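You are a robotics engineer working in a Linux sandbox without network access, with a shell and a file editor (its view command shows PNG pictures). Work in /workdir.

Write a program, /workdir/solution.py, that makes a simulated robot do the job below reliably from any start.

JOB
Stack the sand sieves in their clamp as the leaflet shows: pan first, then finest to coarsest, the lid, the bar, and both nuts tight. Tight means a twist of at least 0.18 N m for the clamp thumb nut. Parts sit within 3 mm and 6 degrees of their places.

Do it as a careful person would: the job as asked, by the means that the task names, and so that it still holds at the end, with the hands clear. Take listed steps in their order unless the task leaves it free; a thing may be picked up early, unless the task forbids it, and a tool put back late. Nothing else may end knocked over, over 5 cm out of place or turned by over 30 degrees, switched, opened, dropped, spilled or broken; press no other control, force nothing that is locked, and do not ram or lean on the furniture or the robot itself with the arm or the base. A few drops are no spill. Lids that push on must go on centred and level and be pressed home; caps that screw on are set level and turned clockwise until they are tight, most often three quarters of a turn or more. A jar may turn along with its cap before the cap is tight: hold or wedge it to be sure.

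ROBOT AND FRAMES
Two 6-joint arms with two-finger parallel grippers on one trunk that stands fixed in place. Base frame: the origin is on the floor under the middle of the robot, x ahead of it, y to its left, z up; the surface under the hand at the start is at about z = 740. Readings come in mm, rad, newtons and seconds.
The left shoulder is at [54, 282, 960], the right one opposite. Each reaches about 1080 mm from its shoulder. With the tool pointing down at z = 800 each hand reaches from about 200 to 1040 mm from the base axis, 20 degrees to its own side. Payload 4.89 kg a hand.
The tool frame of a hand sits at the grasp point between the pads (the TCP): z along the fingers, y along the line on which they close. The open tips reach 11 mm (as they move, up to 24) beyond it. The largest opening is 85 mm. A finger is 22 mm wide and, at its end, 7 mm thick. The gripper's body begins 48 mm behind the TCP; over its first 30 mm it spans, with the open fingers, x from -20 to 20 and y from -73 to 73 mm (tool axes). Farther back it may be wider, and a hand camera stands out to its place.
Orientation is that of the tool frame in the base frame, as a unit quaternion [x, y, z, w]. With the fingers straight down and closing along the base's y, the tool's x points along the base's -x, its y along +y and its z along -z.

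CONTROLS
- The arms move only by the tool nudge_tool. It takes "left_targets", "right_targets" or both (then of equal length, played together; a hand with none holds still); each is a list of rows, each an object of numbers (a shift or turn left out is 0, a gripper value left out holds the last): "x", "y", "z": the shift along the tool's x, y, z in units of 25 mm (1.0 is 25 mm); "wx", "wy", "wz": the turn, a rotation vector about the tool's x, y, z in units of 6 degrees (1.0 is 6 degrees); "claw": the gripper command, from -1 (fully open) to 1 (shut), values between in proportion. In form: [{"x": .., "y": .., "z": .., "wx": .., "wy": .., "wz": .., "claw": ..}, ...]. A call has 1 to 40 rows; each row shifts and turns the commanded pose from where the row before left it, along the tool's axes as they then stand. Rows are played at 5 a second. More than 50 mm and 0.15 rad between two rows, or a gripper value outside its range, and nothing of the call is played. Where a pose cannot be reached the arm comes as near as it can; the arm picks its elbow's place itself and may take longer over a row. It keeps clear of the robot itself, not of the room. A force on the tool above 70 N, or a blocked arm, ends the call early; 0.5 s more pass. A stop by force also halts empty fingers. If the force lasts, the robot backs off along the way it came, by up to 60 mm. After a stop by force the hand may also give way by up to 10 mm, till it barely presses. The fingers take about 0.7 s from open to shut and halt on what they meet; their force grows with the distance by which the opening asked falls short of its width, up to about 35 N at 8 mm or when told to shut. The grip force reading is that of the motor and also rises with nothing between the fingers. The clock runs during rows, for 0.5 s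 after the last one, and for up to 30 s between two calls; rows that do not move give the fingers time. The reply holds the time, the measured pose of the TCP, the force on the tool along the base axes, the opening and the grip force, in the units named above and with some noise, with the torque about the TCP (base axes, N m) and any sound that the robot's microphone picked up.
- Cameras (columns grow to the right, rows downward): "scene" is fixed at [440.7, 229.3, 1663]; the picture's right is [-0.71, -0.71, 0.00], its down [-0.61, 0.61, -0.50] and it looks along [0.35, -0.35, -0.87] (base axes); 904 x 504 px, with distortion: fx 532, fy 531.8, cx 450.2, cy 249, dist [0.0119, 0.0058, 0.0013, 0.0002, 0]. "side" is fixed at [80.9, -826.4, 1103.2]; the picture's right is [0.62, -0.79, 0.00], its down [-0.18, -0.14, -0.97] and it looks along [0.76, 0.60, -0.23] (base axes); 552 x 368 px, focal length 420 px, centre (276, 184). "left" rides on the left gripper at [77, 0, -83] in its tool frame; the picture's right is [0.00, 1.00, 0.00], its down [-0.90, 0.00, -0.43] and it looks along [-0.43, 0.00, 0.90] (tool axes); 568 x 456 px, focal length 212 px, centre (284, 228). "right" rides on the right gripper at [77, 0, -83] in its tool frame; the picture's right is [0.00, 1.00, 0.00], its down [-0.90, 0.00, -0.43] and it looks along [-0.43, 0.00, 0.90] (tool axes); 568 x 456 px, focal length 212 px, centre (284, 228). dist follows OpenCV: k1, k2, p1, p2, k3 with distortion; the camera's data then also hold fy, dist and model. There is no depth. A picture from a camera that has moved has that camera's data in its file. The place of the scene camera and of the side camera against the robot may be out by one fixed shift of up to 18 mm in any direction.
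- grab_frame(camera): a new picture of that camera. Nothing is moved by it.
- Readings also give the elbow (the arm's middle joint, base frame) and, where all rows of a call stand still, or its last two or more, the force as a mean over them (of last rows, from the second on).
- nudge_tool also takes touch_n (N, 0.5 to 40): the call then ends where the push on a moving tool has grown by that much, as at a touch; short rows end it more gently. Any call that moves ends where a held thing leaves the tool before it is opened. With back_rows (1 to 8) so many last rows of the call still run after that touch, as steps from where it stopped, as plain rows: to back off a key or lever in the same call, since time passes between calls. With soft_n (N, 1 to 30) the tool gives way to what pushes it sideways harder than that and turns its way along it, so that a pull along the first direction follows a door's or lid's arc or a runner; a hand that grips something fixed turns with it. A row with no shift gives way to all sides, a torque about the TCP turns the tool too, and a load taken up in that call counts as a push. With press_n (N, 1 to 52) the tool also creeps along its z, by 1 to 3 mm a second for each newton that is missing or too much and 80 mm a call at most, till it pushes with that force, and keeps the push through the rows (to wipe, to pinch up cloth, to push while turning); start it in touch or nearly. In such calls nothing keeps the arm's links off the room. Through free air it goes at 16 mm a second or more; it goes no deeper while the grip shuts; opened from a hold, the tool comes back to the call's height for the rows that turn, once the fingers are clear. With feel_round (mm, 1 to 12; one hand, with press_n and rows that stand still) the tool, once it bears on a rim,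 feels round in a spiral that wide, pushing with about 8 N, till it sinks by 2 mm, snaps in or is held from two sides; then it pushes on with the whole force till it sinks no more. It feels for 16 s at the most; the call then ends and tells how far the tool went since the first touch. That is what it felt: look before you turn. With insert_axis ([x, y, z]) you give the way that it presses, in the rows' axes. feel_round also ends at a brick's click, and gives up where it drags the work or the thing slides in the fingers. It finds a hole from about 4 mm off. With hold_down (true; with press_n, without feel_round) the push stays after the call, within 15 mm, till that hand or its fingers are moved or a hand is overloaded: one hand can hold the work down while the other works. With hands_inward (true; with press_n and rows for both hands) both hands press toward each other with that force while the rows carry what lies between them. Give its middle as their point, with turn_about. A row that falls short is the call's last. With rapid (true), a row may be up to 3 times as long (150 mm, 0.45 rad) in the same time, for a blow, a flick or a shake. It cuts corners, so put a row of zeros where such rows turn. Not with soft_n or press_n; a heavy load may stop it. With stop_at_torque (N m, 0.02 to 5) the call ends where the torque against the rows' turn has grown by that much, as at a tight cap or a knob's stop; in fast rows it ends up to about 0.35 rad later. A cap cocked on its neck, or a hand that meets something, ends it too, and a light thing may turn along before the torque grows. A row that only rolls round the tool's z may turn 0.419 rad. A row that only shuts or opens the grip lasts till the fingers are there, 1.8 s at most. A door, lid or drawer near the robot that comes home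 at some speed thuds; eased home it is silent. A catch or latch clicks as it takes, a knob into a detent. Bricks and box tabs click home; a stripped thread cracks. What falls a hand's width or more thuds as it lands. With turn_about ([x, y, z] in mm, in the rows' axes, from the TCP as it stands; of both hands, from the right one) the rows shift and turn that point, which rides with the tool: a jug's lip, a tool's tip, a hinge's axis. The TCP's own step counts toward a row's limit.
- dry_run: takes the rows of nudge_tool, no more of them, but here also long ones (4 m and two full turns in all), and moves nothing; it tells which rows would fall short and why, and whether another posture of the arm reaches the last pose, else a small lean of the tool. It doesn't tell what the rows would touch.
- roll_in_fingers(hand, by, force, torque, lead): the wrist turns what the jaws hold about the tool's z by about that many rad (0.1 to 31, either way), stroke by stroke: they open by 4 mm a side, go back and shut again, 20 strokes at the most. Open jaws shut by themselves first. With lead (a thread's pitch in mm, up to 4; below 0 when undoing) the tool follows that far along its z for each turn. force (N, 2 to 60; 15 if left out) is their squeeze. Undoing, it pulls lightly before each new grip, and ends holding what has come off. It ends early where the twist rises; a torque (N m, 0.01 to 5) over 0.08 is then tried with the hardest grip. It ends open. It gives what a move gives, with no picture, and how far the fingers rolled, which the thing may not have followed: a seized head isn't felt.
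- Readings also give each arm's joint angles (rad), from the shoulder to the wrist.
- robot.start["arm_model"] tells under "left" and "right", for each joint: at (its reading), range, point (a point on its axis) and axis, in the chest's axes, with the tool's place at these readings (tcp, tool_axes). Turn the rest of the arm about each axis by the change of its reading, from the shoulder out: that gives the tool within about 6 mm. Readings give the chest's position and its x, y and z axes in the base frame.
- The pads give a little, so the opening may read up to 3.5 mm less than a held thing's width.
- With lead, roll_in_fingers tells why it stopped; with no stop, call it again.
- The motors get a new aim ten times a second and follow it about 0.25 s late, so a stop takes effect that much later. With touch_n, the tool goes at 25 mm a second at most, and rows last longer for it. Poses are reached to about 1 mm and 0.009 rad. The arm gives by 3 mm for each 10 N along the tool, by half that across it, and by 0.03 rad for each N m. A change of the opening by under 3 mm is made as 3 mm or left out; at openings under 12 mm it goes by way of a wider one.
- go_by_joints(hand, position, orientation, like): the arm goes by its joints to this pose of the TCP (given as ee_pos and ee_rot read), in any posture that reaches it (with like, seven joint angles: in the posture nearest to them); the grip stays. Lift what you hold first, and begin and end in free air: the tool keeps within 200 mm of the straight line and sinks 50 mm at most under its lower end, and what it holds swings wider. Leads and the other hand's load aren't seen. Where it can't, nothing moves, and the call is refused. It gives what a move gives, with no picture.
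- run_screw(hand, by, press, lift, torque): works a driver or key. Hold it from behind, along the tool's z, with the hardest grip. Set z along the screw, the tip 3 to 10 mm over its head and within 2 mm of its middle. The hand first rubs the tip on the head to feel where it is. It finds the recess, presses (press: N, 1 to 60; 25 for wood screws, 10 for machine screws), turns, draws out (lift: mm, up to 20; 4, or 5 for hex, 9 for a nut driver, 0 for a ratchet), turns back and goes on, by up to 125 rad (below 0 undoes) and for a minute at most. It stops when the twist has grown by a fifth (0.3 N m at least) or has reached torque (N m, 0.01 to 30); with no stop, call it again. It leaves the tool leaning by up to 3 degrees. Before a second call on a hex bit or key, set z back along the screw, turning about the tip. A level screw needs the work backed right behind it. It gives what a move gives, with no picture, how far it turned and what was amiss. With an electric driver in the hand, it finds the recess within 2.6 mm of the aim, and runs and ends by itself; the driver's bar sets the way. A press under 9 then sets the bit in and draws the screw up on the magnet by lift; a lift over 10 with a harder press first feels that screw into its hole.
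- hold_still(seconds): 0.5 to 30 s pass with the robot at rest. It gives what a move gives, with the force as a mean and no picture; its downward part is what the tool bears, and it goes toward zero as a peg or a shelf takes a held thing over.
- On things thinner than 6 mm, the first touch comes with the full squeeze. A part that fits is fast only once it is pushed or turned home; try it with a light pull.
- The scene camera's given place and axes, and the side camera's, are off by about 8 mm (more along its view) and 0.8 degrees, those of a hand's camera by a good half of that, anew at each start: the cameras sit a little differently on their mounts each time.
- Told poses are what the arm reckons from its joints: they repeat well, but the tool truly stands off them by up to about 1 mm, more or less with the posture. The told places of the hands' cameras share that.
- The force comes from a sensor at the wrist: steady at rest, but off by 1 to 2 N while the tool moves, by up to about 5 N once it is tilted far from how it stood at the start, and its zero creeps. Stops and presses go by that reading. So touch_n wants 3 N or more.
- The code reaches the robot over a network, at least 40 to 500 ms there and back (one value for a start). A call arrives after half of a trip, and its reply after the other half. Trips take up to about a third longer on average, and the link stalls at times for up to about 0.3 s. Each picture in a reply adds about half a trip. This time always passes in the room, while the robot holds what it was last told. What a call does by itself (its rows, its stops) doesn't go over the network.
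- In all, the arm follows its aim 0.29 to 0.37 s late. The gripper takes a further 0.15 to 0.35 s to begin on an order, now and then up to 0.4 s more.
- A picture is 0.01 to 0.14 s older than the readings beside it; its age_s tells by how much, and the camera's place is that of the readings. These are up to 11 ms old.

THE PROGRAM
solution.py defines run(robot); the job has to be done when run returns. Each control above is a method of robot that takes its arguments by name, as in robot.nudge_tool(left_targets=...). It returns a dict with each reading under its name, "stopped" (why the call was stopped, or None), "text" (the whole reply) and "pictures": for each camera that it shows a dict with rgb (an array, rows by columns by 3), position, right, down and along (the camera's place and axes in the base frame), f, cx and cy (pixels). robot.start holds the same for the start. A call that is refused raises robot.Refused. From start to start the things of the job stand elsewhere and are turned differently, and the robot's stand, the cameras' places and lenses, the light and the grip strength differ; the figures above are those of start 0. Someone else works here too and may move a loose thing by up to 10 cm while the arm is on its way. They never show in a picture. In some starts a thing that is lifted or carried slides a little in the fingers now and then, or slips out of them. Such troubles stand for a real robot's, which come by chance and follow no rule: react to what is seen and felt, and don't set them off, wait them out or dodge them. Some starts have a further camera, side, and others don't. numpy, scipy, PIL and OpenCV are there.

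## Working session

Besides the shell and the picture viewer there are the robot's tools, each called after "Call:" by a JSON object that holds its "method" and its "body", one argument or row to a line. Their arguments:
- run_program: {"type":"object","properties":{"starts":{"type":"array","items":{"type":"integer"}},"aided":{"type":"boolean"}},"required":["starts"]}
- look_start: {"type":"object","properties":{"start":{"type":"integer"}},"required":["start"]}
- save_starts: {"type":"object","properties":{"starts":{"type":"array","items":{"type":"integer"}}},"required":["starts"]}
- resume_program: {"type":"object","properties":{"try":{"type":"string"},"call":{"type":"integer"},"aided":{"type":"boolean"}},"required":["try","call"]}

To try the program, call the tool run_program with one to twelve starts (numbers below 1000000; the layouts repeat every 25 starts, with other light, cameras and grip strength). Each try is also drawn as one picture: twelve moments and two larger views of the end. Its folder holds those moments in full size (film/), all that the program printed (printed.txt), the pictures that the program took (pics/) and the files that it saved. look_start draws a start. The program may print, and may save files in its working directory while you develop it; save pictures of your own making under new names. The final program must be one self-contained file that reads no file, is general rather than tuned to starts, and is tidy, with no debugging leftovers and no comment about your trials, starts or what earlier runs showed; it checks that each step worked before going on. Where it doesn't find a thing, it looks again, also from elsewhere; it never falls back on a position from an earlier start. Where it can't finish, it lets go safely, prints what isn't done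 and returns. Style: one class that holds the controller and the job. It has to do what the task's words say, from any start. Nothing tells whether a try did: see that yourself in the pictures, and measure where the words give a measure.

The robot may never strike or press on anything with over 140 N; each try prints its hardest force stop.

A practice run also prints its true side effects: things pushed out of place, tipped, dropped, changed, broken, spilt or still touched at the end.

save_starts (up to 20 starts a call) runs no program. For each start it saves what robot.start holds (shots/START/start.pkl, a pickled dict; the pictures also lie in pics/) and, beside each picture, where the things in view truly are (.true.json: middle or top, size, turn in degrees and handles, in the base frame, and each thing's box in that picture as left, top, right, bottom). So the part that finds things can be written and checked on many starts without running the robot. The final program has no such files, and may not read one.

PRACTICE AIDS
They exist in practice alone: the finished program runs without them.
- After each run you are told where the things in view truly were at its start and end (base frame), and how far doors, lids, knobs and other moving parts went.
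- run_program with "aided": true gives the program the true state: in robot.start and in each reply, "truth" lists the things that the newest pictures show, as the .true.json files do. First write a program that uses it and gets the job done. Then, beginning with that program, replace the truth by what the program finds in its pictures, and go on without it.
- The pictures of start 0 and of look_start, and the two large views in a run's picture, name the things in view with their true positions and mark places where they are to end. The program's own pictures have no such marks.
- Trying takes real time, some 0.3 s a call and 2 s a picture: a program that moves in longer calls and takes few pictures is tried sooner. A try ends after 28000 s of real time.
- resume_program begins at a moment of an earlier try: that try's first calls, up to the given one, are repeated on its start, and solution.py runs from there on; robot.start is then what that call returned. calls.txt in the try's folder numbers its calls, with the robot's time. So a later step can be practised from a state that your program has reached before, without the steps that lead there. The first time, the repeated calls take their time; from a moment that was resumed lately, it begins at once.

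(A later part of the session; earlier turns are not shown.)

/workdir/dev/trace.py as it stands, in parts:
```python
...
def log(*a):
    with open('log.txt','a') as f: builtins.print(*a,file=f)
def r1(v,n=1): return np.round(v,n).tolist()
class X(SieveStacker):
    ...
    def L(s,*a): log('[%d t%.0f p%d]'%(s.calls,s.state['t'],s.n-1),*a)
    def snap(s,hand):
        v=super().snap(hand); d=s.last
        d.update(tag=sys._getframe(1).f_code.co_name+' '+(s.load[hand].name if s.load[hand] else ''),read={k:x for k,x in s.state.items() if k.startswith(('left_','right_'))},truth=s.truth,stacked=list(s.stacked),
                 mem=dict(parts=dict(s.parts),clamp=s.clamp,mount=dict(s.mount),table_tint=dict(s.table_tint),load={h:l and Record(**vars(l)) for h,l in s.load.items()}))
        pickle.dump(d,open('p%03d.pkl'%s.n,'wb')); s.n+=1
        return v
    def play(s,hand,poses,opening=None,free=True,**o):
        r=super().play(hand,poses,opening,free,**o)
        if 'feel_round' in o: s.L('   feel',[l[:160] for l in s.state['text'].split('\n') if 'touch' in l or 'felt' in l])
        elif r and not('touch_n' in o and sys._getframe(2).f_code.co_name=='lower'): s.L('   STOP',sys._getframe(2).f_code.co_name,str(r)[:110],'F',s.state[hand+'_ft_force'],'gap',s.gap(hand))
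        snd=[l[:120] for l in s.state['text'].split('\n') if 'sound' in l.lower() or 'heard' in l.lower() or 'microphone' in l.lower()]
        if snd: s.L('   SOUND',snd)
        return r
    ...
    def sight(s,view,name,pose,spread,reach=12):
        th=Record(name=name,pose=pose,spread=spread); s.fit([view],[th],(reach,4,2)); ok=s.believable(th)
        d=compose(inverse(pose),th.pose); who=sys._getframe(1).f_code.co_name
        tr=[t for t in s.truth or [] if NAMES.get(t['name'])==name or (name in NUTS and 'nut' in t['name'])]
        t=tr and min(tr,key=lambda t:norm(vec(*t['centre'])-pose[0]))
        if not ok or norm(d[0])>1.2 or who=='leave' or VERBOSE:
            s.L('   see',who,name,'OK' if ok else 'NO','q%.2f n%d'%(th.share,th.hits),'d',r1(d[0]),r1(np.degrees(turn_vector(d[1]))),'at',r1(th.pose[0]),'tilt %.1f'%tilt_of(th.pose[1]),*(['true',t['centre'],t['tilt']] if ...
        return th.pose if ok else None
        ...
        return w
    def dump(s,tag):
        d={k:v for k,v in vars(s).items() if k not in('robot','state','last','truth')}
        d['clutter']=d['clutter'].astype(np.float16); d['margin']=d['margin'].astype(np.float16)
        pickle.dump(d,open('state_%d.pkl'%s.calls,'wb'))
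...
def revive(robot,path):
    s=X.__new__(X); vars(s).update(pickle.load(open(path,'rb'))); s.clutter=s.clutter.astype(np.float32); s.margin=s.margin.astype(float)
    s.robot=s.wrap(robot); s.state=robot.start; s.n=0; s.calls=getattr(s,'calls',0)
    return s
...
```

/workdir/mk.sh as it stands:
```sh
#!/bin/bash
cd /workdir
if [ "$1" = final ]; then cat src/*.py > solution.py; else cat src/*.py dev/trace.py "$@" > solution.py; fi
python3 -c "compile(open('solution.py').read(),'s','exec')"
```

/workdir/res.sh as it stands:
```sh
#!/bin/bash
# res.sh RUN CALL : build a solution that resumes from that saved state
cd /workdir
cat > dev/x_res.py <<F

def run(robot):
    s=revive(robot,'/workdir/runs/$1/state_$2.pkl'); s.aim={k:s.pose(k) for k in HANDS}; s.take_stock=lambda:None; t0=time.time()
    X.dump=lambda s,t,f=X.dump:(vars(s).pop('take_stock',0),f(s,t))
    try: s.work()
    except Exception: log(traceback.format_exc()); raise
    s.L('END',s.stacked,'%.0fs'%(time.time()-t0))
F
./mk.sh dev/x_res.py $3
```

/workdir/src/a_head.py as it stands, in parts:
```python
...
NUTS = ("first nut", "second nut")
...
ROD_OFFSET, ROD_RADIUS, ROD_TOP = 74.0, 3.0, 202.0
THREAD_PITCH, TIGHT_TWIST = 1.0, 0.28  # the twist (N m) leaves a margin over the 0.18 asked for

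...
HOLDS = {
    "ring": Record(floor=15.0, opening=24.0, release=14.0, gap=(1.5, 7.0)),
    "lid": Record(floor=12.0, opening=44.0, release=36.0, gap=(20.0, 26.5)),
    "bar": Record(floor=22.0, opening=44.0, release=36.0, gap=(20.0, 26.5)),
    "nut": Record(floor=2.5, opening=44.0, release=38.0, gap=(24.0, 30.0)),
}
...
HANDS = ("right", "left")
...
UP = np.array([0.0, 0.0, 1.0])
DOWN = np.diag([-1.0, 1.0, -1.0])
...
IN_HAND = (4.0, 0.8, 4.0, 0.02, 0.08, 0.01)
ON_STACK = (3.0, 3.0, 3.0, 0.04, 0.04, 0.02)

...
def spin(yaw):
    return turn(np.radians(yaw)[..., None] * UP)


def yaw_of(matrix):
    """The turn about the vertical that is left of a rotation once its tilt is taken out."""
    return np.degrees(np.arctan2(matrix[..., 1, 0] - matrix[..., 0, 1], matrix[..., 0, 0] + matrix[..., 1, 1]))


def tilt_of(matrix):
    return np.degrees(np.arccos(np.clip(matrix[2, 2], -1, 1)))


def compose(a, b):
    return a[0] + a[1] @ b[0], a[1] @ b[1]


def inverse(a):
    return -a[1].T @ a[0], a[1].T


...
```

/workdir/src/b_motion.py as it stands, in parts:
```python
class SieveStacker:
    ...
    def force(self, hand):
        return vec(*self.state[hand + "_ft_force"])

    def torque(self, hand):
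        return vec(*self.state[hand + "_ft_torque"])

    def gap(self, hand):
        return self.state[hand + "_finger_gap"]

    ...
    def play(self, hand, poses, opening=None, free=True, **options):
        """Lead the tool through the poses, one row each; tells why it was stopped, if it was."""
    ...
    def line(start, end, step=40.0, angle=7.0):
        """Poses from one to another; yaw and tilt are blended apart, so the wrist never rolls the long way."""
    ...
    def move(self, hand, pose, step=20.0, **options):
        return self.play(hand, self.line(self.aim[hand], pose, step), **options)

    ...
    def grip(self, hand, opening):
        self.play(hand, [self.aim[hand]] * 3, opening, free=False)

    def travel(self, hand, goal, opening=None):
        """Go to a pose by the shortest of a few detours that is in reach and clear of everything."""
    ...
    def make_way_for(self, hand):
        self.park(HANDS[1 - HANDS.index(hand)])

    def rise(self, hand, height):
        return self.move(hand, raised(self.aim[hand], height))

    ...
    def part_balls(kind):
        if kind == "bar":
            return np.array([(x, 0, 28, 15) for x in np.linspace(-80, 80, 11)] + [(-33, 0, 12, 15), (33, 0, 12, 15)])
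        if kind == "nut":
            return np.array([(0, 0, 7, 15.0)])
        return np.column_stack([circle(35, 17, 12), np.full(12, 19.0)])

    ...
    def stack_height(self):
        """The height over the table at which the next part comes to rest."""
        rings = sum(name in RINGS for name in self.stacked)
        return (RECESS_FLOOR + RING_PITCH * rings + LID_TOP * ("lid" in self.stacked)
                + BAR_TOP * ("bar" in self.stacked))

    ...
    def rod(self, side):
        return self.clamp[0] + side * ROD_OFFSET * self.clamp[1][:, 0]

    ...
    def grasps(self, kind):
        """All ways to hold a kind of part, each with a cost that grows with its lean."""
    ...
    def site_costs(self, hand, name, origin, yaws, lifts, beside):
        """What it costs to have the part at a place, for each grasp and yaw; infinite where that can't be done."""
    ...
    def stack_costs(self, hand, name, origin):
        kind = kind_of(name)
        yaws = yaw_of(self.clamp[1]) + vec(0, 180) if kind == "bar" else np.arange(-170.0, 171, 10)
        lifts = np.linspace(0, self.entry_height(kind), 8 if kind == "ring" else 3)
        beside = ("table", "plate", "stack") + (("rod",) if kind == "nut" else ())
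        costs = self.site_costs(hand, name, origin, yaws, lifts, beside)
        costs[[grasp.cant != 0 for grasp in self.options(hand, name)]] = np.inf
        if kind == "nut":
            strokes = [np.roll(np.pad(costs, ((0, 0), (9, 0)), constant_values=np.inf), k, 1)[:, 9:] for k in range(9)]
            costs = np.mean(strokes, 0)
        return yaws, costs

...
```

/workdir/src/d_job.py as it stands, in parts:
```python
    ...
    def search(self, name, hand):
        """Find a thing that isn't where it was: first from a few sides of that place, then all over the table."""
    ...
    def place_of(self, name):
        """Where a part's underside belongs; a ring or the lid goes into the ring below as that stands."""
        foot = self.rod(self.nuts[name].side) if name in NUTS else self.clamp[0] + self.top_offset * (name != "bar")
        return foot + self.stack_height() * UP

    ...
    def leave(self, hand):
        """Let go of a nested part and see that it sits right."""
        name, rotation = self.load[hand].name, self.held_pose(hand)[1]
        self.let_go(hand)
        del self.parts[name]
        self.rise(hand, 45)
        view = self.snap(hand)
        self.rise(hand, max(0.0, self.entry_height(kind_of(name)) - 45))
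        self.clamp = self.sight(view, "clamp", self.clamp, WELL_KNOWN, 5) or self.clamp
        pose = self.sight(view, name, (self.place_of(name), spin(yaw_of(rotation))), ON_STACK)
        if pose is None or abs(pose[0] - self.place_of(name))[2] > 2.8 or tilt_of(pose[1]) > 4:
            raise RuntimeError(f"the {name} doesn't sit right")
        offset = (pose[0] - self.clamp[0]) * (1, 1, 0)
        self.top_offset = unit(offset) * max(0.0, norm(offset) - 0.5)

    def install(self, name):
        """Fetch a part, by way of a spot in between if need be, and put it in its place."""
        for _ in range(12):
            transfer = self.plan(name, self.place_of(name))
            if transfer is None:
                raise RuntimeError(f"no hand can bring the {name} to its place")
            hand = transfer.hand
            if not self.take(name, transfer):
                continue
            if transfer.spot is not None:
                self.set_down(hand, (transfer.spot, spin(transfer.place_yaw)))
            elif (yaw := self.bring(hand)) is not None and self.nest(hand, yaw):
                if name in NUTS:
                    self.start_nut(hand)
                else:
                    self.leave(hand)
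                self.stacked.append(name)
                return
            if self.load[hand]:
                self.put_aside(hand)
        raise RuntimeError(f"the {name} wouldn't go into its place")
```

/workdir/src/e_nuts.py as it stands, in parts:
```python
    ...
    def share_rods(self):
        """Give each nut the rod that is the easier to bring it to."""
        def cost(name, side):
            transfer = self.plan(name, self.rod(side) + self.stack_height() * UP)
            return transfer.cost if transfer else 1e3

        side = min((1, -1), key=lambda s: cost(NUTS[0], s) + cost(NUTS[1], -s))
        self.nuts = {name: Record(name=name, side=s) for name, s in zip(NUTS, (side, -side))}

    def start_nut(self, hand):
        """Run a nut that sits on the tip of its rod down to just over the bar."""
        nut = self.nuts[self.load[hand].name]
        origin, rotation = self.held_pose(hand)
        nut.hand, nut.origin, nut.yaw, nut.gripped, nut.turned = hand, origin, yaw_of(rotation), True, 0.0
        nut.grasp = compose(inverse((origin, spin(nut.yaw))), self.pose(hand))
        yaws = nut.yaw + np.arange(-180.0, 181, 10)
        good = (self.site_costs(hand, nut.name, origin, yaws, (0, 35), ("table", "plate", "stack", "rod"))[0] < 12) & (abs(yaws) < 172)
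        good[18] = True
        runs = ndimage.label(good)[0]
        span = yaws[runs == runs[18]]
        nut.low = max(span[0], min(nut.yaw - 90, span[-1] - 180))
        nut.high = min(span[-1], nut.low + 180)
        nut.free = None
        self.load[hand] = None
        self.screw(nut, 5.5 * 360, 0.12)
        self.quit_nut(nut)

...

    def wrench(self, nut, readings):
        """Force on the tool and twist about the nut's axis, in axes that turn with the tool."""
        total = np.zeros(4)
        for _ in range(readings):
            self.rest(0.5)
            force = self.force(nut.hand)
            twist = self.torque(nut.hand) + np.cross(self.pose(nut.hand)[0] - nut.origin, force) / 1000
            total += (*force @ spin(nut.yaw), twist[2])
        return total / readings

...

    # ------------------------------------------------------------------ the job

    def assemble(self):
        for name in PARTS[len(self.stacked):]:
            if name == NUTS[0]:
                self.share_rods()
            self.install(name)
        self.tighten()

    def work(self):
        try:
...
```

```bash
cd /workdir; grep -v PLAN $(ls -d runs/* | tail -1)/log.txt | sed 's/ p[0-9]*\]/]/; s/, /,/g' | cut -c1-200
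```

```text
[279 t438]    STOP feel_in stopped in row 9 (right hand): the force on the tool changed by as much as was asked; the commanded pose now l F [0.3,0.6,-0.4] gap 27.2
[280 t442]    feel ['the right tool went since the first touch: [0.4,1.9,-5.1]']
[283 t444] seat [6.85,0.55,29.73] o [961.9,-144.0,936.0] lean 31.1 [[887.0,-148.0,841.0,2.0],[961.0,-146.0,944.0,-143.0]]
[283 t444] on yaw 50.0 off [0.0,0.0,0.0] tilt 0.0 F [0.5,0.2,-0.5] T [0.02,0.02,0.03] 27.2
[284 t446] open yaw 50.0 off [0.0,0.0,0.0] tilt 0.0 F [0.4,0.4,-0.7] T [0.0,-0.01,-0.01] 38.4
[285 t448] back yaw 70.0 off [-0.0,-0.0,-0.6] tilt 0.3 F [0.2,0.7,-1.4] T [0.01,-0.03,-0.04] 38.4
[286 t450]  shut yaw 70.0 off [-0.6,0.4,-0.5] tilt 0.2 F [-2.1,1.7,-1.2] T [0.03,0.04,-0.01] 27.9
[287 t454]  turned yaw -40.2 off [1.0,-2.4,-0.6] tilt 0.6 F [2.0,-3.1,1.2] T [-0.08,0.0,0.14] 27.9
[288 t456]  open yaw -40.3 off [1.1,-2.4,-0.6] tilt 0.5 F [-0.9,-0.2,1.2] T [0.11,-0.08,0.11] 38.1
[289 t460]  back yaw 69.8 off [-0.2,-0.4,-0.5] tilt 0.0 F [0.0,0.4,-1.1] T [0.02,-0.05,-0.04] 38.1
[290 t462]  shut yaw 69.8 off [-0.4,-0.3,-0.4] tilt 0.0 F [-0.7,0.6,-1.0] T [0.04,0.03,-0.01] 27.5
[291 t466]  turned yaw -39.9 off [-0.1,-1.3,-0.6] tilt 0.2 F [-1.8,-2.9,1.5] T [0.08,-0.01,0.08] 27.2
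[292 t468]  open yaw -39.9 off [0.1,-0.3,-0.8] tilt 0.2 F [-1.0,-0.4,1.6] T [0.15,-0.05,0.13] 38.4
[293 t472]  back yaw 69.9 off [-1.3,-0.4,-1.5] tilt 0.2 F [0.4,0.3,-1.3] T [0.04,0.01,0.0] 38.4
[294 t472] [[887.0,-148.0,841.0,2.0],[961.0,-146.0,943.0,3.0]]
[295 t474] rest yaw 69.9 off [-1.3,-0.4,-1.4] tilt 0.2 F [0.7,0.3,-1.4] T [0.04,0.04,0.02] 38.4
[296 t475] rest yaw 69.9 off [-1.3,-0.4,-1.4] tilt 0.2 F [0.5,0.3,-1.3] T [0.04,0.01,0.0] 38.4
[297 t478] rest yaw 69.9 off [-1.3,-0.4,-1.4] tilt 0.2 F [0.2,0.2,-1.1] T [0.05,-0.01,-0.01] 38.4
[298 t482] rest yaw 69.9 off [-1.3,-0.4,-1.4] tilt 0.2 F [0.5,0.4,-1.2] T [0.03,0.01,0.0] 38.4
[299 t487] soft turned yaw -41.5 off [0.3,-1.9,-1.2] tilt 1.0 F [2.5,2.4,-1.4] T [0.11,-0.02,0.15] 27.5
[300 t491]   back yaw 68.2 off [-0.4,-2.4,0.4] tilt 0.9 F [0.4,0.3,-1.2] T [0.05,0.0,-0.01] 37.7
[301 t496] soft turned yaw -41.4 off [-0.6,-0.9,0.4] tilt 1.6 F [-0.8,2.6,1.2] T [0.11,0.03,0.12] 27.9
[302 t500]   back yaw 69.0 off [-1.6,0.0,1.1] tilt 1.9 F [0.1,0.3,-1.1] T [0.05,-0.02,-0.03] 38.1
[303 t508] cycle yaw 68.9 off [-1.1,-0.6,1.4] tilt 1.6 F [0.2,0.4,-1.2] T [0.04,0.0,-0.01] 38.4
[304 t516] cycle yaw 69.0 off [-1.4,0.3,1.5] tilt 2.0 F [0.0,0.4,-1.2] T [0.05,-0.04,-0.04] 38.1
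[305 t516] [[887.0,-148.0,841.0,2.0],[961.0,-146.0,942.0,-71.0]]
[324 t546]    STOP feel_in stopped in row 10 (right hand): the force on the tool changed by as much as was asked; the commanded pose now  F [0.3,-0.1,-0.5] gap 27.5
[333 t556]    STOP feel_in stopped in row 14 (right hand): the force on the tool changed by as much as was asked; the commanded pose now  F [0.4,0.1,0.6] gap 27.2
[336 t558] seat [-1.37,0.48,27.94] o [813.2,-149.4,936.4] lean 2.7 [[887.0,-148.0,841.0,2.0],[961.0,-146.0,942.0,-71.0],[813.0,-151.0,944.0,-172.0]]
[336 t558] on yaw 50.1 off [-0.0,-0.0,0.0] tilt 0.0 F [0.7,-0.3,0.5] T [0.08,0.12,0.03] 27.2
[337 t560] open yaw 50.2 off [0.1,-0.3,-0.1] tilt 0.4 F [0.7,0.0,-0.1] T [0.03,0.1,0.0] 38.4
[338 t563] back yaw 119.9 off [0.3,-0.4,-0.3] tilt 0.2 F [0.7,0.1,-0.6] T [0.0,0.11,0.01] 38.4
[339 t565]  shut yaw 119.9 off [-0.3,-0.9,-0.3] tilt 0.3 F [-1.8,-1.3,-0.3] T [-0.02,0.12,0.0] 27.5
[340 t570]  turned yaw -40.1 off [0.5,-0.5,-0.5] tilt 0.4 F [2.4,0.4,-0.1] T [0.07,-0.02,0.03] 27.5
[341 t572]  open yaw -40.1 off [-0.6,0.1,-0.5] tilt 0.4 F [0.2,-0.2,-0.4] T [0.06,0.02,0.01] 37.7
[342 t578]  back yaw 119.7 off [-1.3,0.1,-0.2] tilt 0.4 F [0.1,0.3,-0.3] T [-0.02,0.01,0.01] 37.7
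[343 t580]  shut yaw 119.6 off [-1.0,0.2,-0.1] tilt 0.4 F [1.3,0.8,0.2] T [0.04,0.0,0.0] 27.9
[344 t585]  turned yaw -40.2 off [1.4,-1.2,-0.5] tilt 0.4 F [8.5,-0.4,-0.2] T [-0.07,-0.13,0.05] 27.9
[345 t588]  open yaw -40.3 off [1.4,-1.2,-0.4] tilt 0.4 F [0.1,0.0,-0.1] T [0.01,0.01,0.01] 38.1
[346 t593]  back yaw 119.7 off [-2.4,0.5,-0.1] tilt 0.2 F [0.5,0.2,-0.2] T [-0.02,0.08,0.01] 38.1
[347 t593] [[887.0,-148.0,841.0,2.0],[961.0,-146.0,942.0,-71.0],[813.0,-151.0,943.0,-130.0]]
[348 t594] rest yaw 119.7 off [-2.4,0.5,-0.0] tilt 0.2 F [0.5,0.0,-0.1] T [0.0,0.08,0.01] 38.1
[349 t596] rest yaw 119.7 off [-2.4,0.5,-0.1] tilt 0.2 F [0.2,-0.2,-0.3] T [0.04,0.04,0.01] 38.1
[350 t599] rest yaw 119.7 off [-2.4,0.5,-0.1] tilt 0.2 F [0.4,0.1,-0.1] T [-0.02,0.06,0.01] 38.1
[351 t603] rest yaw 119.7 off [-2.4,0.5,-0.1] tilt 0.2 F [0.1,0.2,0.0] T [-0.02,0.04,0.0] 38.1
[352 t609] soft turned yaw -40.3 off [2.4,-1.9,-0.2] tilt 0.1 F [-0.6,-1.3,0.3] T [0.11,-0.01,0.02] 27.5
[353 t615]   back yaw 120.0 off [2.1,-1.8,-0.2] tilt 0.4 F [0.2,0.3,0.1] T [-0.03,0.01,0.0] 37.7
[354 t621] soft turned yaw -39.9 off [-0.7,1.0,-0.6] tilt 0.7 F [1.6,2.3,0.2] T [0.12,0.08,0.04] 27.2
[355 t627]   back yaw 120.0 off [-0.9,0.2,0.2] tilt 0.7 F [0.3,0.1,-0.6] T [-0.01,0.05,0.0] 38.4
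[356 t634] cycle yaw 120.0 off [-1.0,0.0,0.0] tilt 0.7 F [0.1,0.2,-0.6] T [0.0,0.02,0.01] 38.1
[357 t642] cycle yaw 119.7 off [-1.1,-0.1,-0.6] tilt 0.7 F [0.1,0.1,-0.1] T [0.0,0.01,0.02] 38.4
[358 t642] [[887.0,-148.0,841.0,2.0],[961.0,-146.0,942.0,-71.0],[813.0,-151.0,941.0,55.0]]
```

```bash
cd /workdir; grep "sec turned" runs/021_start82/log.txt | awk 'NR%22==0' | cut -c1-120 | tail -12; python3 - <<'E'
p='src/e_nuts.py'; s=open(p).read()
old=s[s.index("    def start_nut("):s.index("    # ------------------------------------------------------------------ the job")]
new='''    def plan_strokes(self, nut):
        """Choose the hand, its lean and the range of yaws with which a nut on its rod is turned."""
        nut.origin = self.rod(nut.side) + (self.stack_height() + 2) * UP
        yaws, choices = np.arange(-170.0, 171, 10), []
        for hand in HANDS:
            costs = self.site_costs(hand, nut.name, nut.origin, yaws, (0, 35), ("table", "plate", "stack", "rod"))
            for grasp, row in zip(self.grasps("nut"), costs):
                choices += [(grasp.cost + row[i:i + n + 1].mean() + 40 / n, hand, grasp.pose, yaws[i + n], 10.0 * n)
                            for n in range(4, 19) for i in range(len(yaws) - n)]
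        cost, nut.hand, nut.grasp, nut.first_yaw, nut.span = min(choices, key=lambda choice: choice[0])
        if not np.isfinite(cost):
            raise RuntimeError(f"no hand can turn the {nut.name}")

    @staticmethod
    def nut_tool(nut, yaw, lift=0.0):
        return compose((nut.origin + lift * UP, spin(yaw)), nut.grasp)

    def reach_nut(self, nut):
        """Look where a nut is on its rod, and bring the open fingers down round it."""
        hand = nut.hand
        self.make_way_for(hand)
        for _ in range(4):
            self.travel(hand, self.nut_tool(nut, nut.first_yaw, 35), HOLDS["nut"].opening)
            expected = nut.origin + (max(0.0, FREE_TURNS - nut.turned / 360) * THREAD_PITCH - 2) * UP
            pose = self.sight(self.snap(hand), nut.name, (expected, np.eye(3)), ON_ROD)
            if pose is None:
                self.search("clamp", hand)
            nut.origin[:2] = (self.rod(nut.side) if pose is None else pose[0])[:2]
            if pose and not self.move(hand, self.nut_tool(nut, nut.first_yaw), 5, touch_n=8):
                return
            self.rise(hand, 30)
        raise RuntimeError(f"can't get at the {nut.name}")

    def stroke(self, nut, angle):
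        """Swing back with open fingers, grip the nut and turn it clockwise, giving way to sideways pushes."""
        hand = nut.hand
        yaw = yaw_of(self.aim[hand][1] @ nut.grasp[1].T)
        if nut.first_yaw - yaw > 3:
            arc = [self.nut_tool(nut, y) for y in np.linspace(yaw, nut.first_yaw, int((nut.first_yaw - yaw) / 8) + 2)]
            self.play(hand, [self.aim[hand]] + self.line(self.aim[hand], arc[0]) + arc[1:], HOLDS["nut"].opening)
        pivot, axes = inverse(nut.grasp)
        count = int(angle / 8) + 1
        row = dict(zip(("wx", "wy", "wz"), (-axes[:, 2] * angle / count / 6).tolist()))
        self.state = self.robot.nudge_tool(**{hand + "_targets": [{"claw": 1}] + [row] * count + [{}] * 2},
                                           turn_about=pivot.tolist(), soft_n=SOFT)
        self.aim[hand] = self.pose(hand)
        origin, rotation = compose(self.pose(hand), (pivot, axes))
        low, high = HOLDS["nut"].gap
        if not low < self.gap(hand) < high:
            return False
        nut.turned += nut.first_yaw - yaw_of(rotation)
        nut.origin[:2] += 0.3 * (origin - nut.origin)[:2]
        return True

    def twist(self, nut):
        """Open the fingers, and give the twist (N m) that they had on the nut till then."""
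        hand, readings = nut.hand, []
        for step in (None, self.rest, lambda: self.grip(hand, HOLDS["nut"].opening), self.rest):
            if step:
                step()
            readings.append(self.torque(hand)[2] + np.cross(self.pose(hand)[0] - nut.origin, self.force(hand))[2] / 1000)
        self.readings = readings
        return np.mean(readings[:2]) - np.mean(readings[2:])

    def run_down(self, nut):
        """Run a nut from the tip of its rod down to just over the bar."""
        self.plan_strokes(nut)
        for _ in range(4):
            self.reach_nut(nut)
            for _ in range(int(np.ceil((left := 360 * (FREE_TURNS - 0.5) - nut.turned) / nut.span))):
                if not self.stroke(nut, left / np.ceil(left / nut.span)):
                    break
            self.grip(nut.hand, HOLDS["nut"].opening)
            self.rise(nut.hand, 35)
            if nut.turned > 360 * (FREE_TURNS - 0.7):
                return
        raise RuntimeError(f"the {nut.name} doesn't run down its rod")

    def tighten(self):
        """Tighten the nuts in turn, a little at a time, so that the bar stays level."""
        tight = 0
        for visit in range(40):
            nut = self.nuts[NUTS[visit % 2]]
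            self.reach_nut(nut)
            gripped = self.stroke(nut, min(nut.span, np.clip(600 * (TIGHT_TWIST + 0.04 - nut.twist), 15, 120)))
            nut.twist = self.twist(nut) * gripped
            self.rise(nut.hand, 35)
            tight = tight + 1 if nut.twist >= TIGHT_TWIST else 0
            if tight == 2:
                return
        raise RuntimeError("the nuts didn't come tight")

'''
s=s.replace(old,new).replace("Record(name=name, side=s)","Record(name=name, side=s, turned=0.0, twist=0.0)")
s=s.replace('''            self.install(name)
        self.tighten()''','''            self.install(name)
            if name in NUTS:
                self.run_down(self.nuts[name])
        self.tighten()''')
open(p,'w').write(s)
p='src/a_head.py'; s=open(p).read()
s=s.replace("THREAD_PITCH, TIGHT_TWIST = 1.0, 0.28  # the twist (N m) leaves a margin over the 0.18 asked for","THREAD_PITCH, FREE_TURNS = 1.0, 6.0  # turns of a nut from the tip of its rod down to the bar\nTIGHT_TWIST = 0.28  # N m; leaves a margin over the 0.18 asked for\nSOFT = 2")
s=s.replace("ON_STACK =","ON_ROD = (3.0, 3.0, 1.0, 0.005, 0.005, 1e-6)\nON_STACK =")
open(p,'w').write(s)
p='src/b_motion.py'; s=open(p).read()
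old=s[s.index('        if kind == "nut":\n            strokes'):s.index("        return yaws, costs")]
s=s.replace(old,''); open(p,'w').write(s)
p='src/d_job.py'; s=open(p).read()
s=s.replace('''                if name in NUTS:
                    self.start_nut(hand)
                else:
                    self.leave(hand)
''','''                self.leave(hand)
''')
old=s[s.index("        pose = self.sight(view, name, (self.place_of(name)"):s.index("            raise RuntimeError(f\"the {name} doesn't sit")]
s=s.replace(old,'''        place = self.place_of(name) + FREE_TURNS * THREAD_PITCH * (name in NUTS) * UP
        pose = self.sight(view, name, (place, spin(yaw_of(rotation))), ON_STACK)
        if pose is None or abs(pose[0] - place)[2] > 4 or tilt_of(pose[1]) > 4:
''')
open(p,'w').write(s)
p='dev/trace.py'; s=open(p).read()
old=s[s.index("    def wrench("):s.index("    def dump(")]
s=s.replace(old,'''    def plan_strokes(s,nut): super().plan_strokes(nut); s.L('STROKES',nut.name,nut.hand,'lean %.0f'%tilt_of(nut.grasp[1]@DOWN),nut.first_yaw,nut.span)
    def stroke(s,nut,a):
        t=nut.turned; r=super().stroke(nut,a)
        if VERBOSE or not r or s.state['stopped'] or abs(nut.turned-t-a)>5: s.L('   stroke %s %.0f of %.0f -> %.0f'%(nut.name[:3],nut.turned-t,a,nut.turned),r1(nut.origin),'F',s.state[nut.hand+'_ft_force'],s.gap(nut.hand),str(s.state['stopped'])[:100])
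        return r
    def twist(s,nut):
        F=s.force(nut.hand); w=super().twist(nut); s.L('   twist %s at %.0f: %.2f'%(nut.name[:3],nut.turned,w),r1(s.readings,2),'dF',r1(F-s.force(nut.hand))); return w
''')
s=s.replace("*(['true',t['centre'],t['tilt']] if t else [])","*(['true',t['centre'],t['tilt'],t['yaw']] if t else [])")
s=s.replace("f_code.co_name=='lower')","f_code.co_name in('lower','feel_in'))")
open(p,'w').write(s)
E
cat > dev/x3.py <<'E'

VERBOSE=True
E
./res.sh 018_start82 259 dev/x3.py; cat > lg.sh <<'E'
#!/bin/bash
# lg.sh [run] : compact log
f=${1:+runs/$1}; f=${f:-$(ls -d runs/* | tail -1)}
sed 's/, /,/g; s/\.0\([],]\)/\1/g; s/stopped in row/row/; s/  */ /g' $f/log.txt | cut -c1-${W:-170}
E
chmod +x lg.sh
```

```text
[541 t952 p11]    sec turned 2501 yaw -21 [-40..140] [1.39, 0.21, -0.05, 0.05] o [810.2, -152.6, 929.6] gap 27.2
[662 t1118 p11]    sec turned 2564 yaw 103 [-40..140] [1.2, -0.47, -0.05, -0.03] o [812.6, -152.1, 929.4] gap 27.2
[728 t1191 p11]    sec turned 2608 yaw 82 [-40..140] [1.37, -0.51, -0.05, -0.05] o [812.9, -149.8, 929.4] gap 27.2
[794 t1264 p11]    sec turned 2652 yaw 63 [-40..140] [1.36, 0.52, -0.2, -0.06] o [813.8, -146.3, 929.3] gap 27.2
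[860 t1336 p11]    sec turned 2696 yaw 48 [-40..140] [2.12, 0.12, -0.2, -0.06] o [814.9, -142.9, 929.3] gap 27.2
[1296 t1865 p11]    sec turned 2923 yaw 97 [-40..140] [-0.71, -3.72, -17.35, 0.0] o [818.9, -145.1, 928.7] gap 0.0
```

Call:
{"method": "resume_program", "body": {
  "try": "018_start82",
  "call": 259,
  "aided": true
}}

```text
start 82: the program ran to its end; ended at 1570 s after 452 calls; force stops 0; side effects: none; picture: runs/023_start82/film.png
truly, at the start (base frame, mm): sieve clamp middle [887.0, -148.0, 841.0], turned 2.0 degrees; catch pan middle [721.0, -322.0, 757.0], turned 99.0 degrees; blue sieve middle [999.0, 85.0, 757.0], turned -83.0 degrees; green sieve middle [745.0, -529.0, 757.0], turned -157.0 degrees; yellow sieve middle [838.0, 250.0, 757.0], turned 122.0 degrees; red sieve middle [941.0, -329.0, 757.0], turned -94.0 degrees; sieve lid middle [752.0, 8.0, 753.0], turned 87.0 degrees; clamp bar middle [697.0, -154.0, 757.0], turned -122.0 degrees; clamp thumb nut middle [874.0, 18.0, 747.0], turned -159.0 degrees; clamp thumb nut middle [895.0, -585.0, 747.0], turned 130.0 degrees
truly, at the end (base frame, mm): sieve clamp middle [887.0, -149.0, 841.0], turned 1.0 degrees; catch pan middle [887.0, -149.0, 769.0], turned 107.0 degrees; blue sieve middle [887.0, -149.0, 796.0], turned -109.0 degrees; green sieve middle [887.0, -149.0, 823.0], turned -120.0 degrees; yellow sieve middle [887.0, -148.0, 850.0], turned 22.0 degrees; red sieve middle [886.0, -148.0, 877.0], turned -100.0 degrees; sieve lid middle [886.0, -148.0, 900.0], turned 81.0 degrees; clamp bar middle [886.0, -149.0, 914.0], turned -178.0 degrees; clamp thumb nut middle [961.0, -147.0, 938.0], turned 117.0 degrees; clamp thumb nut middle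 [813.0, -151.0, 938.0], turned 99.0 degrees
Not done: the nuts didn't come tight. Not in place: nothing; the nuts are not known to be tight.
```

```bash
cd /workdir; ./lg.sh | grep -v "PLAN\|see take\|see check\|clamp OK" | head -90
```

```text
[272 t430 p3] see bring clamp NO q0.00 n0 d [0,0,0] [0,0,0] at [887.1,-147.8,740] tilt 0.0 true [887,-148,841] 0 2.0
[272 t430 p3] SEARCH clamp bring gap 27.5
[276 t435 p5] register cla(887,-148)0.94
[280 t443 p6] see nest clamp NO q0.00 n0 d [0,0,0] [0,0,0] at [886.8,-148.4,740] tilt 0.0 true [887,-148,841] 0 2.0
[286 t453 p6] feel ['the right tool went since the first touch: [0.6,1.8,-5.2]']
[292 t459 p8] see leave clamp NO q0.00 n0 d [0,0,0] [0,0,0] at [886.8,-148.4,740] tilt 0.0 true [887,-148,841] 0 2.0
[292 t459 p8] see leave first nut OK q0.66 n21 d [-0,1.1,-0.2] [0.1,0.8,0] at [960.6,-145.2,936.8] tilt 0.8 true [961,-146,944] 0 176.0
[292 t459 p8] STROKES first nut right lean 30 70.0 110.0
[294 t463 p9] see reach_nut first nut OK q0.64 n21 d [-0.3,-0.3,0] [-0,-0,0] at [960.5,-146.6,937] tilt 0.0 true [961,-146,944] 0 176.0
[296 t470 p9] stroke fir 110 of 110 -> 110 [960.5,-146.1,933] F [2.4,3.5,1.3] 27.2 None
[298 t480 p9] stroke fir 110 of 110 -> 220 [960.3,-145.7,933] F [3.1,3.4,0.9] 27.5 None
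[300 t489 p9] stroke fir 110 of 110 -> 330 [960.3,-145.6,933] F [1.4,2,-3.1] 27.9 None
[302 t499 p9] stroke fir 109 of 110 -> 440 [960.1,-145.2,933] F [0.8,3,1] 27.2 None
[304 t509 p9] stroke fir 110 of 110 -> 549 [960.2,-145.1,933] F [3.1,3.1,1.1] 27.5 None
[306 t518 p9] stroke fir 110 of 110 -> 660 [960.4,-145.2,933] F [2.3,1.5,-2.3] 27.9 None
[308 t528 p9] stroke fir 110 of 110 -> 770 [960.5,-145.3,933] F [1.6,1.8,-1.3] 27.2 None
[310 t538 p9] stroke fir 109 of 110 -> 879 [960.2,-145.1,933] F [1.9,3.8,1.2] 27.5 None
[312 t548 p9] stroke fir 110 of 110 -> 989 [960.3,-145.1,933] F [4,3.8,1.1] 27.9 None
[314 t558 p9] stroke fir 111 of 110 -> 1100 [960.5,-145.3,933] F [1.8,1.6,-1.9] 27.2 None
[316 t567 p9] stroke fir 109 of 110 -> 1209 [960.1,-145,933] F [3.9,4.7,1.2] 27.5 None
[318 t577 p9] stroke fir 110 of 110 -> 1319 [960.1,-145,933] F [2.6,3.5,1] 27.9 None
[320 t587 p9] stroke fir 110 of 110 -> 1429 [960.4,-145.2,933] F [5.3,0.6,0] 27.2 None
[322 t597 p9] stroke fir 110 of 110 -> 1539 [960.1,-145,933] F [1.1,3.4,1.1] 27.5 None
[324 t606 p9] stroke fir 111 of 110 -> 1649 [960.3,-145.1,933] F [6.1,1,1] 27.9 None
[326 t616 p9] stroke fir 110 of 110 -> 1759 [960.1,-145,933] F [2,3.2,0.9] 26.9 None
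[328 t626 p9] stroke fir 110 of 110 -> 1870 [960.3,-145.1,933] F [5.2,2,-1.2] 27.5 None
[330 t633 p9] stroke fir 0 of 110 -> 1870 [960.3,-145.1,933] F [0.6,0.3,-1.1] 0.0 row 3 (right hand): the held thing left the tool; the commanded pose is now the measured
[334 t637 p10] see reach_nut first nut OK q0.77 n25 d [0,-0.5,-0.4] [-0,0,0] at [960.3,-145.7,931.5] tilt 0.0 true [961,-146,939] 0 103.0
[336 t643 p10] stroke fir 55 of 55 -> 1925 [960.4,-145.8,933] F [-1.2,2.2,0.4] 27.9 None
[338 t649 p10] stroke fir 55 of 55 -> 1980 [960.3,-145.9,933] F [-2.1,3.1,0.1] 27.2 None
[364 t686 p17] see leave second nut OK q0.83 n27 d [-0.4,0.1,1.6] [-0,-0.2,-0] at [812.5,-150,938.6] tilt 0.2 true [813,-151,944] 0 153.0
[364 t686 p17] STROKES second nut right lean 0 100.0 180.0
[366 t690 p18] see reach_nut second nut OK q0.57 n18 d [0.1,-0.8,0.1] [0,0,-0] at [813,-150.8,937.1] tilt 0.0 true [813,-151,944] 0 153.0
[368 t699 p18] stroke sec 180 of 180 -> 180 [813.1,-150.3,933] F [0.8,0,0] 27.5 None
[370 t712 p18] stroke sec 180 of 180 -> 361 [813.1,-150.1,933] F [-0.2,0.2,-0.1] 27.5 None
[372 t725 p18] stroke sec 180 of 180 -> 541 [813.2,-150,933] F [2.5,2.6,0.1] 27.5 None
[374 t738 p18] stroke sec 180 of 180 -> 721 [813.2,-150,933] F [0,0.6,-0.1] 27.5 None
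[376 t750 p18] stroke sec 180 of 180 -> 901 [813.2,-149.9,933] F [0,0,0] 27.2 None
[378 t763 p18] stroke sec 180 of 180 -> 1081 [813.2,-150,933] F [-0.2,0,-0.1] 27.2 None
[380 t776 p18] stroke sec 180 of 180 -> 1261 [813.2,-150,933] F [0.5,0.2,0.1] 27.2 None
[382 t788 p18] stroke sec 180 of 180 -> 1441 [813.3,-150,933] F [-0.4,-0.1,0.1] 27.2 None
[384 t801 p18] stroke sec 180 of 180 -> 1621 [813.3,-150.1,933] F [0.3,-0.3,0] 27.2 None
[386 t814 p18] stroke sec 180 of 180 -> 1801 [813.3,-150.1,933] F [0.2,-0.3,0.1] 27.2 None
[388 t827 p18] stroke sec 180 of 180 -> 1981 [813.3,-150.1,933] F [-0.1,0.2,0.5] 27.2 None
[390 t830 p18] TIGHTEN
[392 t836 p19] see reach_nut first nut OK q0.69 n22 d [0.2,-0.4,-0.1] [-0,-0,0] at [960.4,-146.3,931.4] tilt 0.0 true [961,-146,938] 0 -2.0
[394 t844 p19] stroke fir 110 of 110 -> 2090 [960.6,-146.2,933] F [5.4,1.9,1.6] 27.2 None
[397 t848 p19] twist fir at 2090: 0.02 [0.16,0.17,0.15,0.15] dF [6.4,2.6,0]
[400 t856 p20] see reach_nut second nut OK q0.64 n21 d [0,-1,0.1] [0,0,0] at [813.3,-151.1,931.6] tilt 0.0 true [813,-151,938] 0 -34.0
[402 t864 p20] stroke sec 120 of 120 -> 2101 [813.1,-150.7,933] F [0.9,0.6,0.3] 27.2 None
[405 t868 p20] twist sec at 2101: -0.01 [0.01,0.01,0.01,0.02] dF [0.8,0.8,-0.1]
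[408 t874 p21] see reach_nut first nut OK q0.74 n24 d [-0.4,-0.5,-0.2] [-0,0,0] at [960.2,-146.6,931] tilt 0.0 true [961,-146,938] 0 -113.0
[410 t882 p21] stroke fir 110 of 110 -> 2200 [960.4,-146.3,933] F [0.2,2.4,1.8] 27.9 None
[413 t886 p21] twist fir at 2200: 0.09 [0.24,0.19,0.12,0.13] dF [0.9,3,0.7]
[416 t894 p22] see reach_nut second nut OK q0.68 n22 d [0.3,0,0.1] [0,0,0] at [813.4,-150.7,931.3] tilt 0.0 true [813,-151,938] 0 -154.0
[418 t902 p22] stroke sec 120 of 120 -> 2221 [813.5,-150.6,933] F [0.4,-0.6,0.7] 27.2 None
[421 t906 p22] twist sec at 2221: 0.01 [0.05,-0.01,0.01,0.01] dF [0.1,-0.2,0.3]
[424 t912 p23] see reach_nut first nut OK q0.70 n23 d [-0.2,-0.2,0] [-0,-0,-0] at [960.2,-146.5,931] tilt 0.0 true [961,-146,938] 0 142.0
[426 t918 p23] stroke fir 0 of 110 -> 2200 [960.2,-146.5,933] F [-0.3,-1,1.7] 0.0 row 11 (right hand): the held thing left the tool; the commanded pose is now the measure
[429 t922 p23] twist fir at 2200: 0.01 [0.04,0.02,0.02,0.02] dF [-0.2,-0.8,1.3]
[432 t929 p24] see reach_nut second nut OK q0.77 n25 d [-0.4,-0.3,0.2] [0,0,-0] at [813.1,-150.9,931.2] tilt 0.0 true [813,-151,938] 0 113.0
[434 t936 p24] stroke sec 120 of 120 -> 2341 [813.1,-150.7,933] F [0.1,0.9,0.7] 27.5 None
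[437 t940 p24] twist sec at 2341: -0.06 [-0.04,-0.08,-0,-0] dF [-0.2,1,0.1]
[440 t947 p25] see reach_nut first nut OK q0.78 n25 d [0.4,0.2,-0] [-0,0,-0] at [960.6,-146.3,931] tilt 0.0 true [961,-146,938] 0 133.0
[442 t954 p25] stroke fir 110 of 110 -> 2310 [960.7,-146.2,933] F [0.9,4.4,1.5] 27.5 None
[445 t960 p25] twist fir at 2310: 0.12 [0.24,0.21,0.09,0.13] dF [1.6,4.8,0]
[448 t967 p26] see reach_nut second nut OK q0.70 n23 d [0.1,-0.1,0.2] [0,0,0] at [813.2,-150.8,931.2] tilt 0.0 true [813,-151,938] 0 109.0
[450 t975 p26] stroke sec 120 of 120 -> 2461 [813.1,-150.6,933] F [0.1,1.1,0.4] 27.5 None
[453 t979 p26] twist sec at 2461: -0.06 [-0.06,-0.09,-0.02,-0.01] dF [-0.4,1.5,0.1]
[456 t986 p27] see reach_nut first nut OK q0.77 n25 d [-0.3,-0.3,-0.2] [-0,-0,0] at [960.4,-146.5,930.8] tilt 0.0 true [961,-146,938] 0 131.0
[458 t993 p27] stroke fir 110 of 110 -> 2419 [960.6,-146.4,933] F [0.9,1.2,1.7] 27.5 None
[461 t997 p27] twist fir at 2419: 0.20 [0.33,0.29,0.11,0.09] dF [1.2,1.4,0.2]
[464 t1005 p28] see reach_nut second nut OK q0.69 n22 d [0.3,-0.2,0.2] [0,0,0] at [813.4,-150.8,931.2] tilt 0.0 true [813,-151,938] 0 108.0
[466 t1013 p28] stroke sec 120 of 120 -> 2581 [813.2,-150.5,933] F [0.3,0.5,0.4] 27.5 None
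[469 t1017 p28] twist sec at 2581: -0.04 [-0.04,-0.07,-0.02,-0.02] dF [-0.5,0.8,0.5]
[472 t1024 p29] see reach_nut first nut OK q0.79 n25 d [-0.1,0.2,-0.2] [-0,0,-0] at [960.5,-146.2,930.8] tilt 0.0 true [961,-146,938] 0 130.0
[474 t1030 p29] stroke fir 70 of 69 -> 2489 [960.7,-146.1,933] F [-0.1,2.1,0.5] 27.5 None
[477 t1034 p29] twist fir at 2489: -0.02 [0.09,0.03,0.08,0.08] dF [-0.4,2.5,0.2]
[480 t1041 p30] see reach_nut second nut OK q0.72 n23 d [0.4,-0.4,0.1] [0,0,-0] at [813.6,-150.9,931.1] tilt 0.0 true [813,-151,938] 0 107.0
[482 t1049 p30] stroke sec 120 of 120 -> 2701 [813.5,-150.6,933] F [0.9,0.2,0.1] 27.5 None
[485 t1053 p30] twist sec at 2701: -0.01 [-0,-0.04,-0.01,-0.01] dF [0,0.1,-0.1]
[488 t1060 p31] see reach_nut first nut OK q0.70 n23 d [-0.2,-0.4,-0.1] [-0,0,0] at [960.5,-146.5,930.9] tilt 0.0 true [961,-147,938] 0 130.0
[490 t1067 p31] stroke fir 111 of 110 -> 2600 [960.9,-146.5,933] F [1.9,1.9,0.3] 27.5 None
[493 t1072 p31] twist fir at 2600: 0.16 [0.26,0.23,0.09,0.07] dF [1.9,2.3,-0.8]
[496 t1080 p32] see reach_nut second nut OK q0.72 n23 d [-0.4,-0.4,0.2] [0,0,0] at [813.1,-151,931.2] tilt 0.0 true [813,-151,938] 0 107.0
[498 t1087 p32] stroke sec 120 of 120 -> 2821 [813.1,-150.8,933] F [0.1,0,0.6] 27.5 None
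[501 t1092 p32] twist sec at 2821: 0.06 [0.09,0.05,0.01,0.01] dF [-0.5,-0.3,0.3]
[504 t1098 p33] see reach_nut first nut OK q0.82 n27 d [-0.5,-0,-0.1] [-0,0,-0] at [960.3,-146.6,930.9] tilt 0.0 true [961,-147,938] 0 129.0
[506 t1104 p33] stroke fir 0 of 94 -> 2600 [960.3,-146.6,933] F [-0.4,-0.9,2.2] 0.0 row 11 (right hand): the held thing left the tool; the commanded pose is now the measu
[509 t1108 p33] twist fir at 2600: -0.02 [-0,-0,0.01,0.02] dF [-0.8,-1,1.7]
```

```bash
cd /workdir; cat > dev/x4.py <<'E'

def run(robot):
    s=revive(robot,'/workdir/runs/023_start82/state_390.pkl'); s.aim={k:s.pose(k) for k in HANDS}; h='right'
    def tr():
        s.snap(h); return [(t['centre'][2],t['yaw']) for t in s.truth if 'nut' in t['name'] or t['name'] in('sieve clamp','clamp bar')]
    def stroke(nut,angle,per=8,read=False,**o):
        yaw = yaw_of(s.aim[h][1] @ nut.grasp[1].T)
        arc = [s.nut_tool(nut, y) for y in np.linspace(yaw, nut.first_yaw, int(abs(nut.first_yaw - yaw) / 8) + 2)]
        s.play(h, [s.aim[h]] + s.line(s.aim[h], arc[0]) + arc[1:], 40)
        pivot,axes=inverse(nut.grasp); n=int(angle/per)+1
        row=dict(zip(("wx","wy","wz"),(-axes[:,2]*angle/n/6).tolist()))
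        t0=s.state['t']; s.state=s.robot.nudge_tool(right_targets=[{'claw':1}]+[row]*n,turn_about=pivot.tolist(),**o); s.aim[h]=s.pose(h)
        p,R=compose(s.pose(h),(pivot,axes)); st=s.state['stopped']
        s.L(nut.name[:3],angle,list(o.values()),'went %.0f'%(nut.first_yaw-yaw_of(R)),'off',r1(p-nut.origin),'F',s.state[h+'_ft_force'],s.gap(h),str(st)[11:18],str(st)[35:48],*(['twist %.2f'%s.twist(nut),r1(s.readings,2)] if read else []))
        return st
    for name in NUTS:
        nut=s.nuts[name]; nut.origin[2]-=2; s.reach_nut(nut)
        for i in range(4):
            try:
                if stroke(nut,100,stop_at_torque=.22,soft_n=2): break
            except robot.Refused as e: s.L(e); stroke(nut,100,stop_at_torque=.22)
        s.grip(h,40); s.L(tr()); s.rise(h,35)
    for name in NUTS:
        nut=s.nuts[name]; s.reach_nut(nut)
        for th in (.2,.25,.3,.35,.4,.5,.7):
            st=stroke(nut,25,2,stop_at_torque=th)
            if not st: break
        s.L(tr())
        for a,per in ((20,2),(20,8),(40,4)): stroke(nut,a,per,True)
        s.L(tr())
        if name==NUTS[1]:
            s.state=s.robot.roll_in_fingers(hand=h,by=3.0,force=35,torque=.3,lead=1); s.L(s.state['text'][:400].replace('\n',' | ')); s.aim[h]=s.pose(h); s.L(tr())
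        s.grip(h,40); s.rise(h,35)
E
./mk.sh dev/x4.py
```

```text
(no output)
```

Call:
{"method": "resume_program", "body": {
  "try": "023_start82",
  "call": 390,
  "aided": true
}}

```text
start 82: the program ran to its end; ended at 1036 s after 87 calls; force stops 0; side effects: none; picture: runs/024_start82/film.png
truly, at the start (base frame, mm): sieve clamp middle [887.0, -148.0, 841.0], turned 2.0 degrees; catch pan middle [721.0, -322.0, 757.0], turned 99.0 degrees; blue sieve middle [999.0, 85.0, 757.0], turned -83.0 degrees; green sieve middle [745.0, -529.0, 757.0], turned -157.0 degrees; yellow sieve middle [838.0, 250.0, 757.0], turned 122.0 degrees; red sieve middle [941.0, -329.0, 757.0], turned -94.0 degrees; sieve lid middle [752.0, 8.0, 753.0], turned 87.0 degrees; clamp bar middle [697.0, -154.0, 757.0], turned -122.0 degrees; clamp thumb nut middle [874.0, 18.0, 747.0], turned -159.0 degrees; clamp thumb nut middle [895.0, -585.0, 747.0], turned 130.0 degrees
truly, at the end (base frame, mm): sieve clamp middle [887.0, -148.0, 841.0], turned 2.0 degrees; catch pan middle [887.0, -149.0, 769.0], turned 107.0 degrees; blue sieve middle [887.0, -149.0, 796.0], turned -109.0 degrees; green sieve middle [886.0, -149.0, 823.0], turned -120.0 degrees; yellow sieve middle [887.0, -148.0, 850.0], turned 22.0 degrees; red sieve middle [886.0, -148.0, 877.0], turned -100.0 degrees; sieve lid middle [886.0, -148.0, 900.0], turned 82.0 degrees; clamp bar middle [886.0, -148.0, 914.0], turned -178.0 degrees; clamp thumb nut middle [961.0, -146.0, 938.0], turned 129.0 degrees; clamp thumb nut middle [813.0, -150.0, 938.0], turned 110.0 degrees; sieve leaflet middle [1160.0, -264.0, 873.0], turned -86.0 degrees
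```

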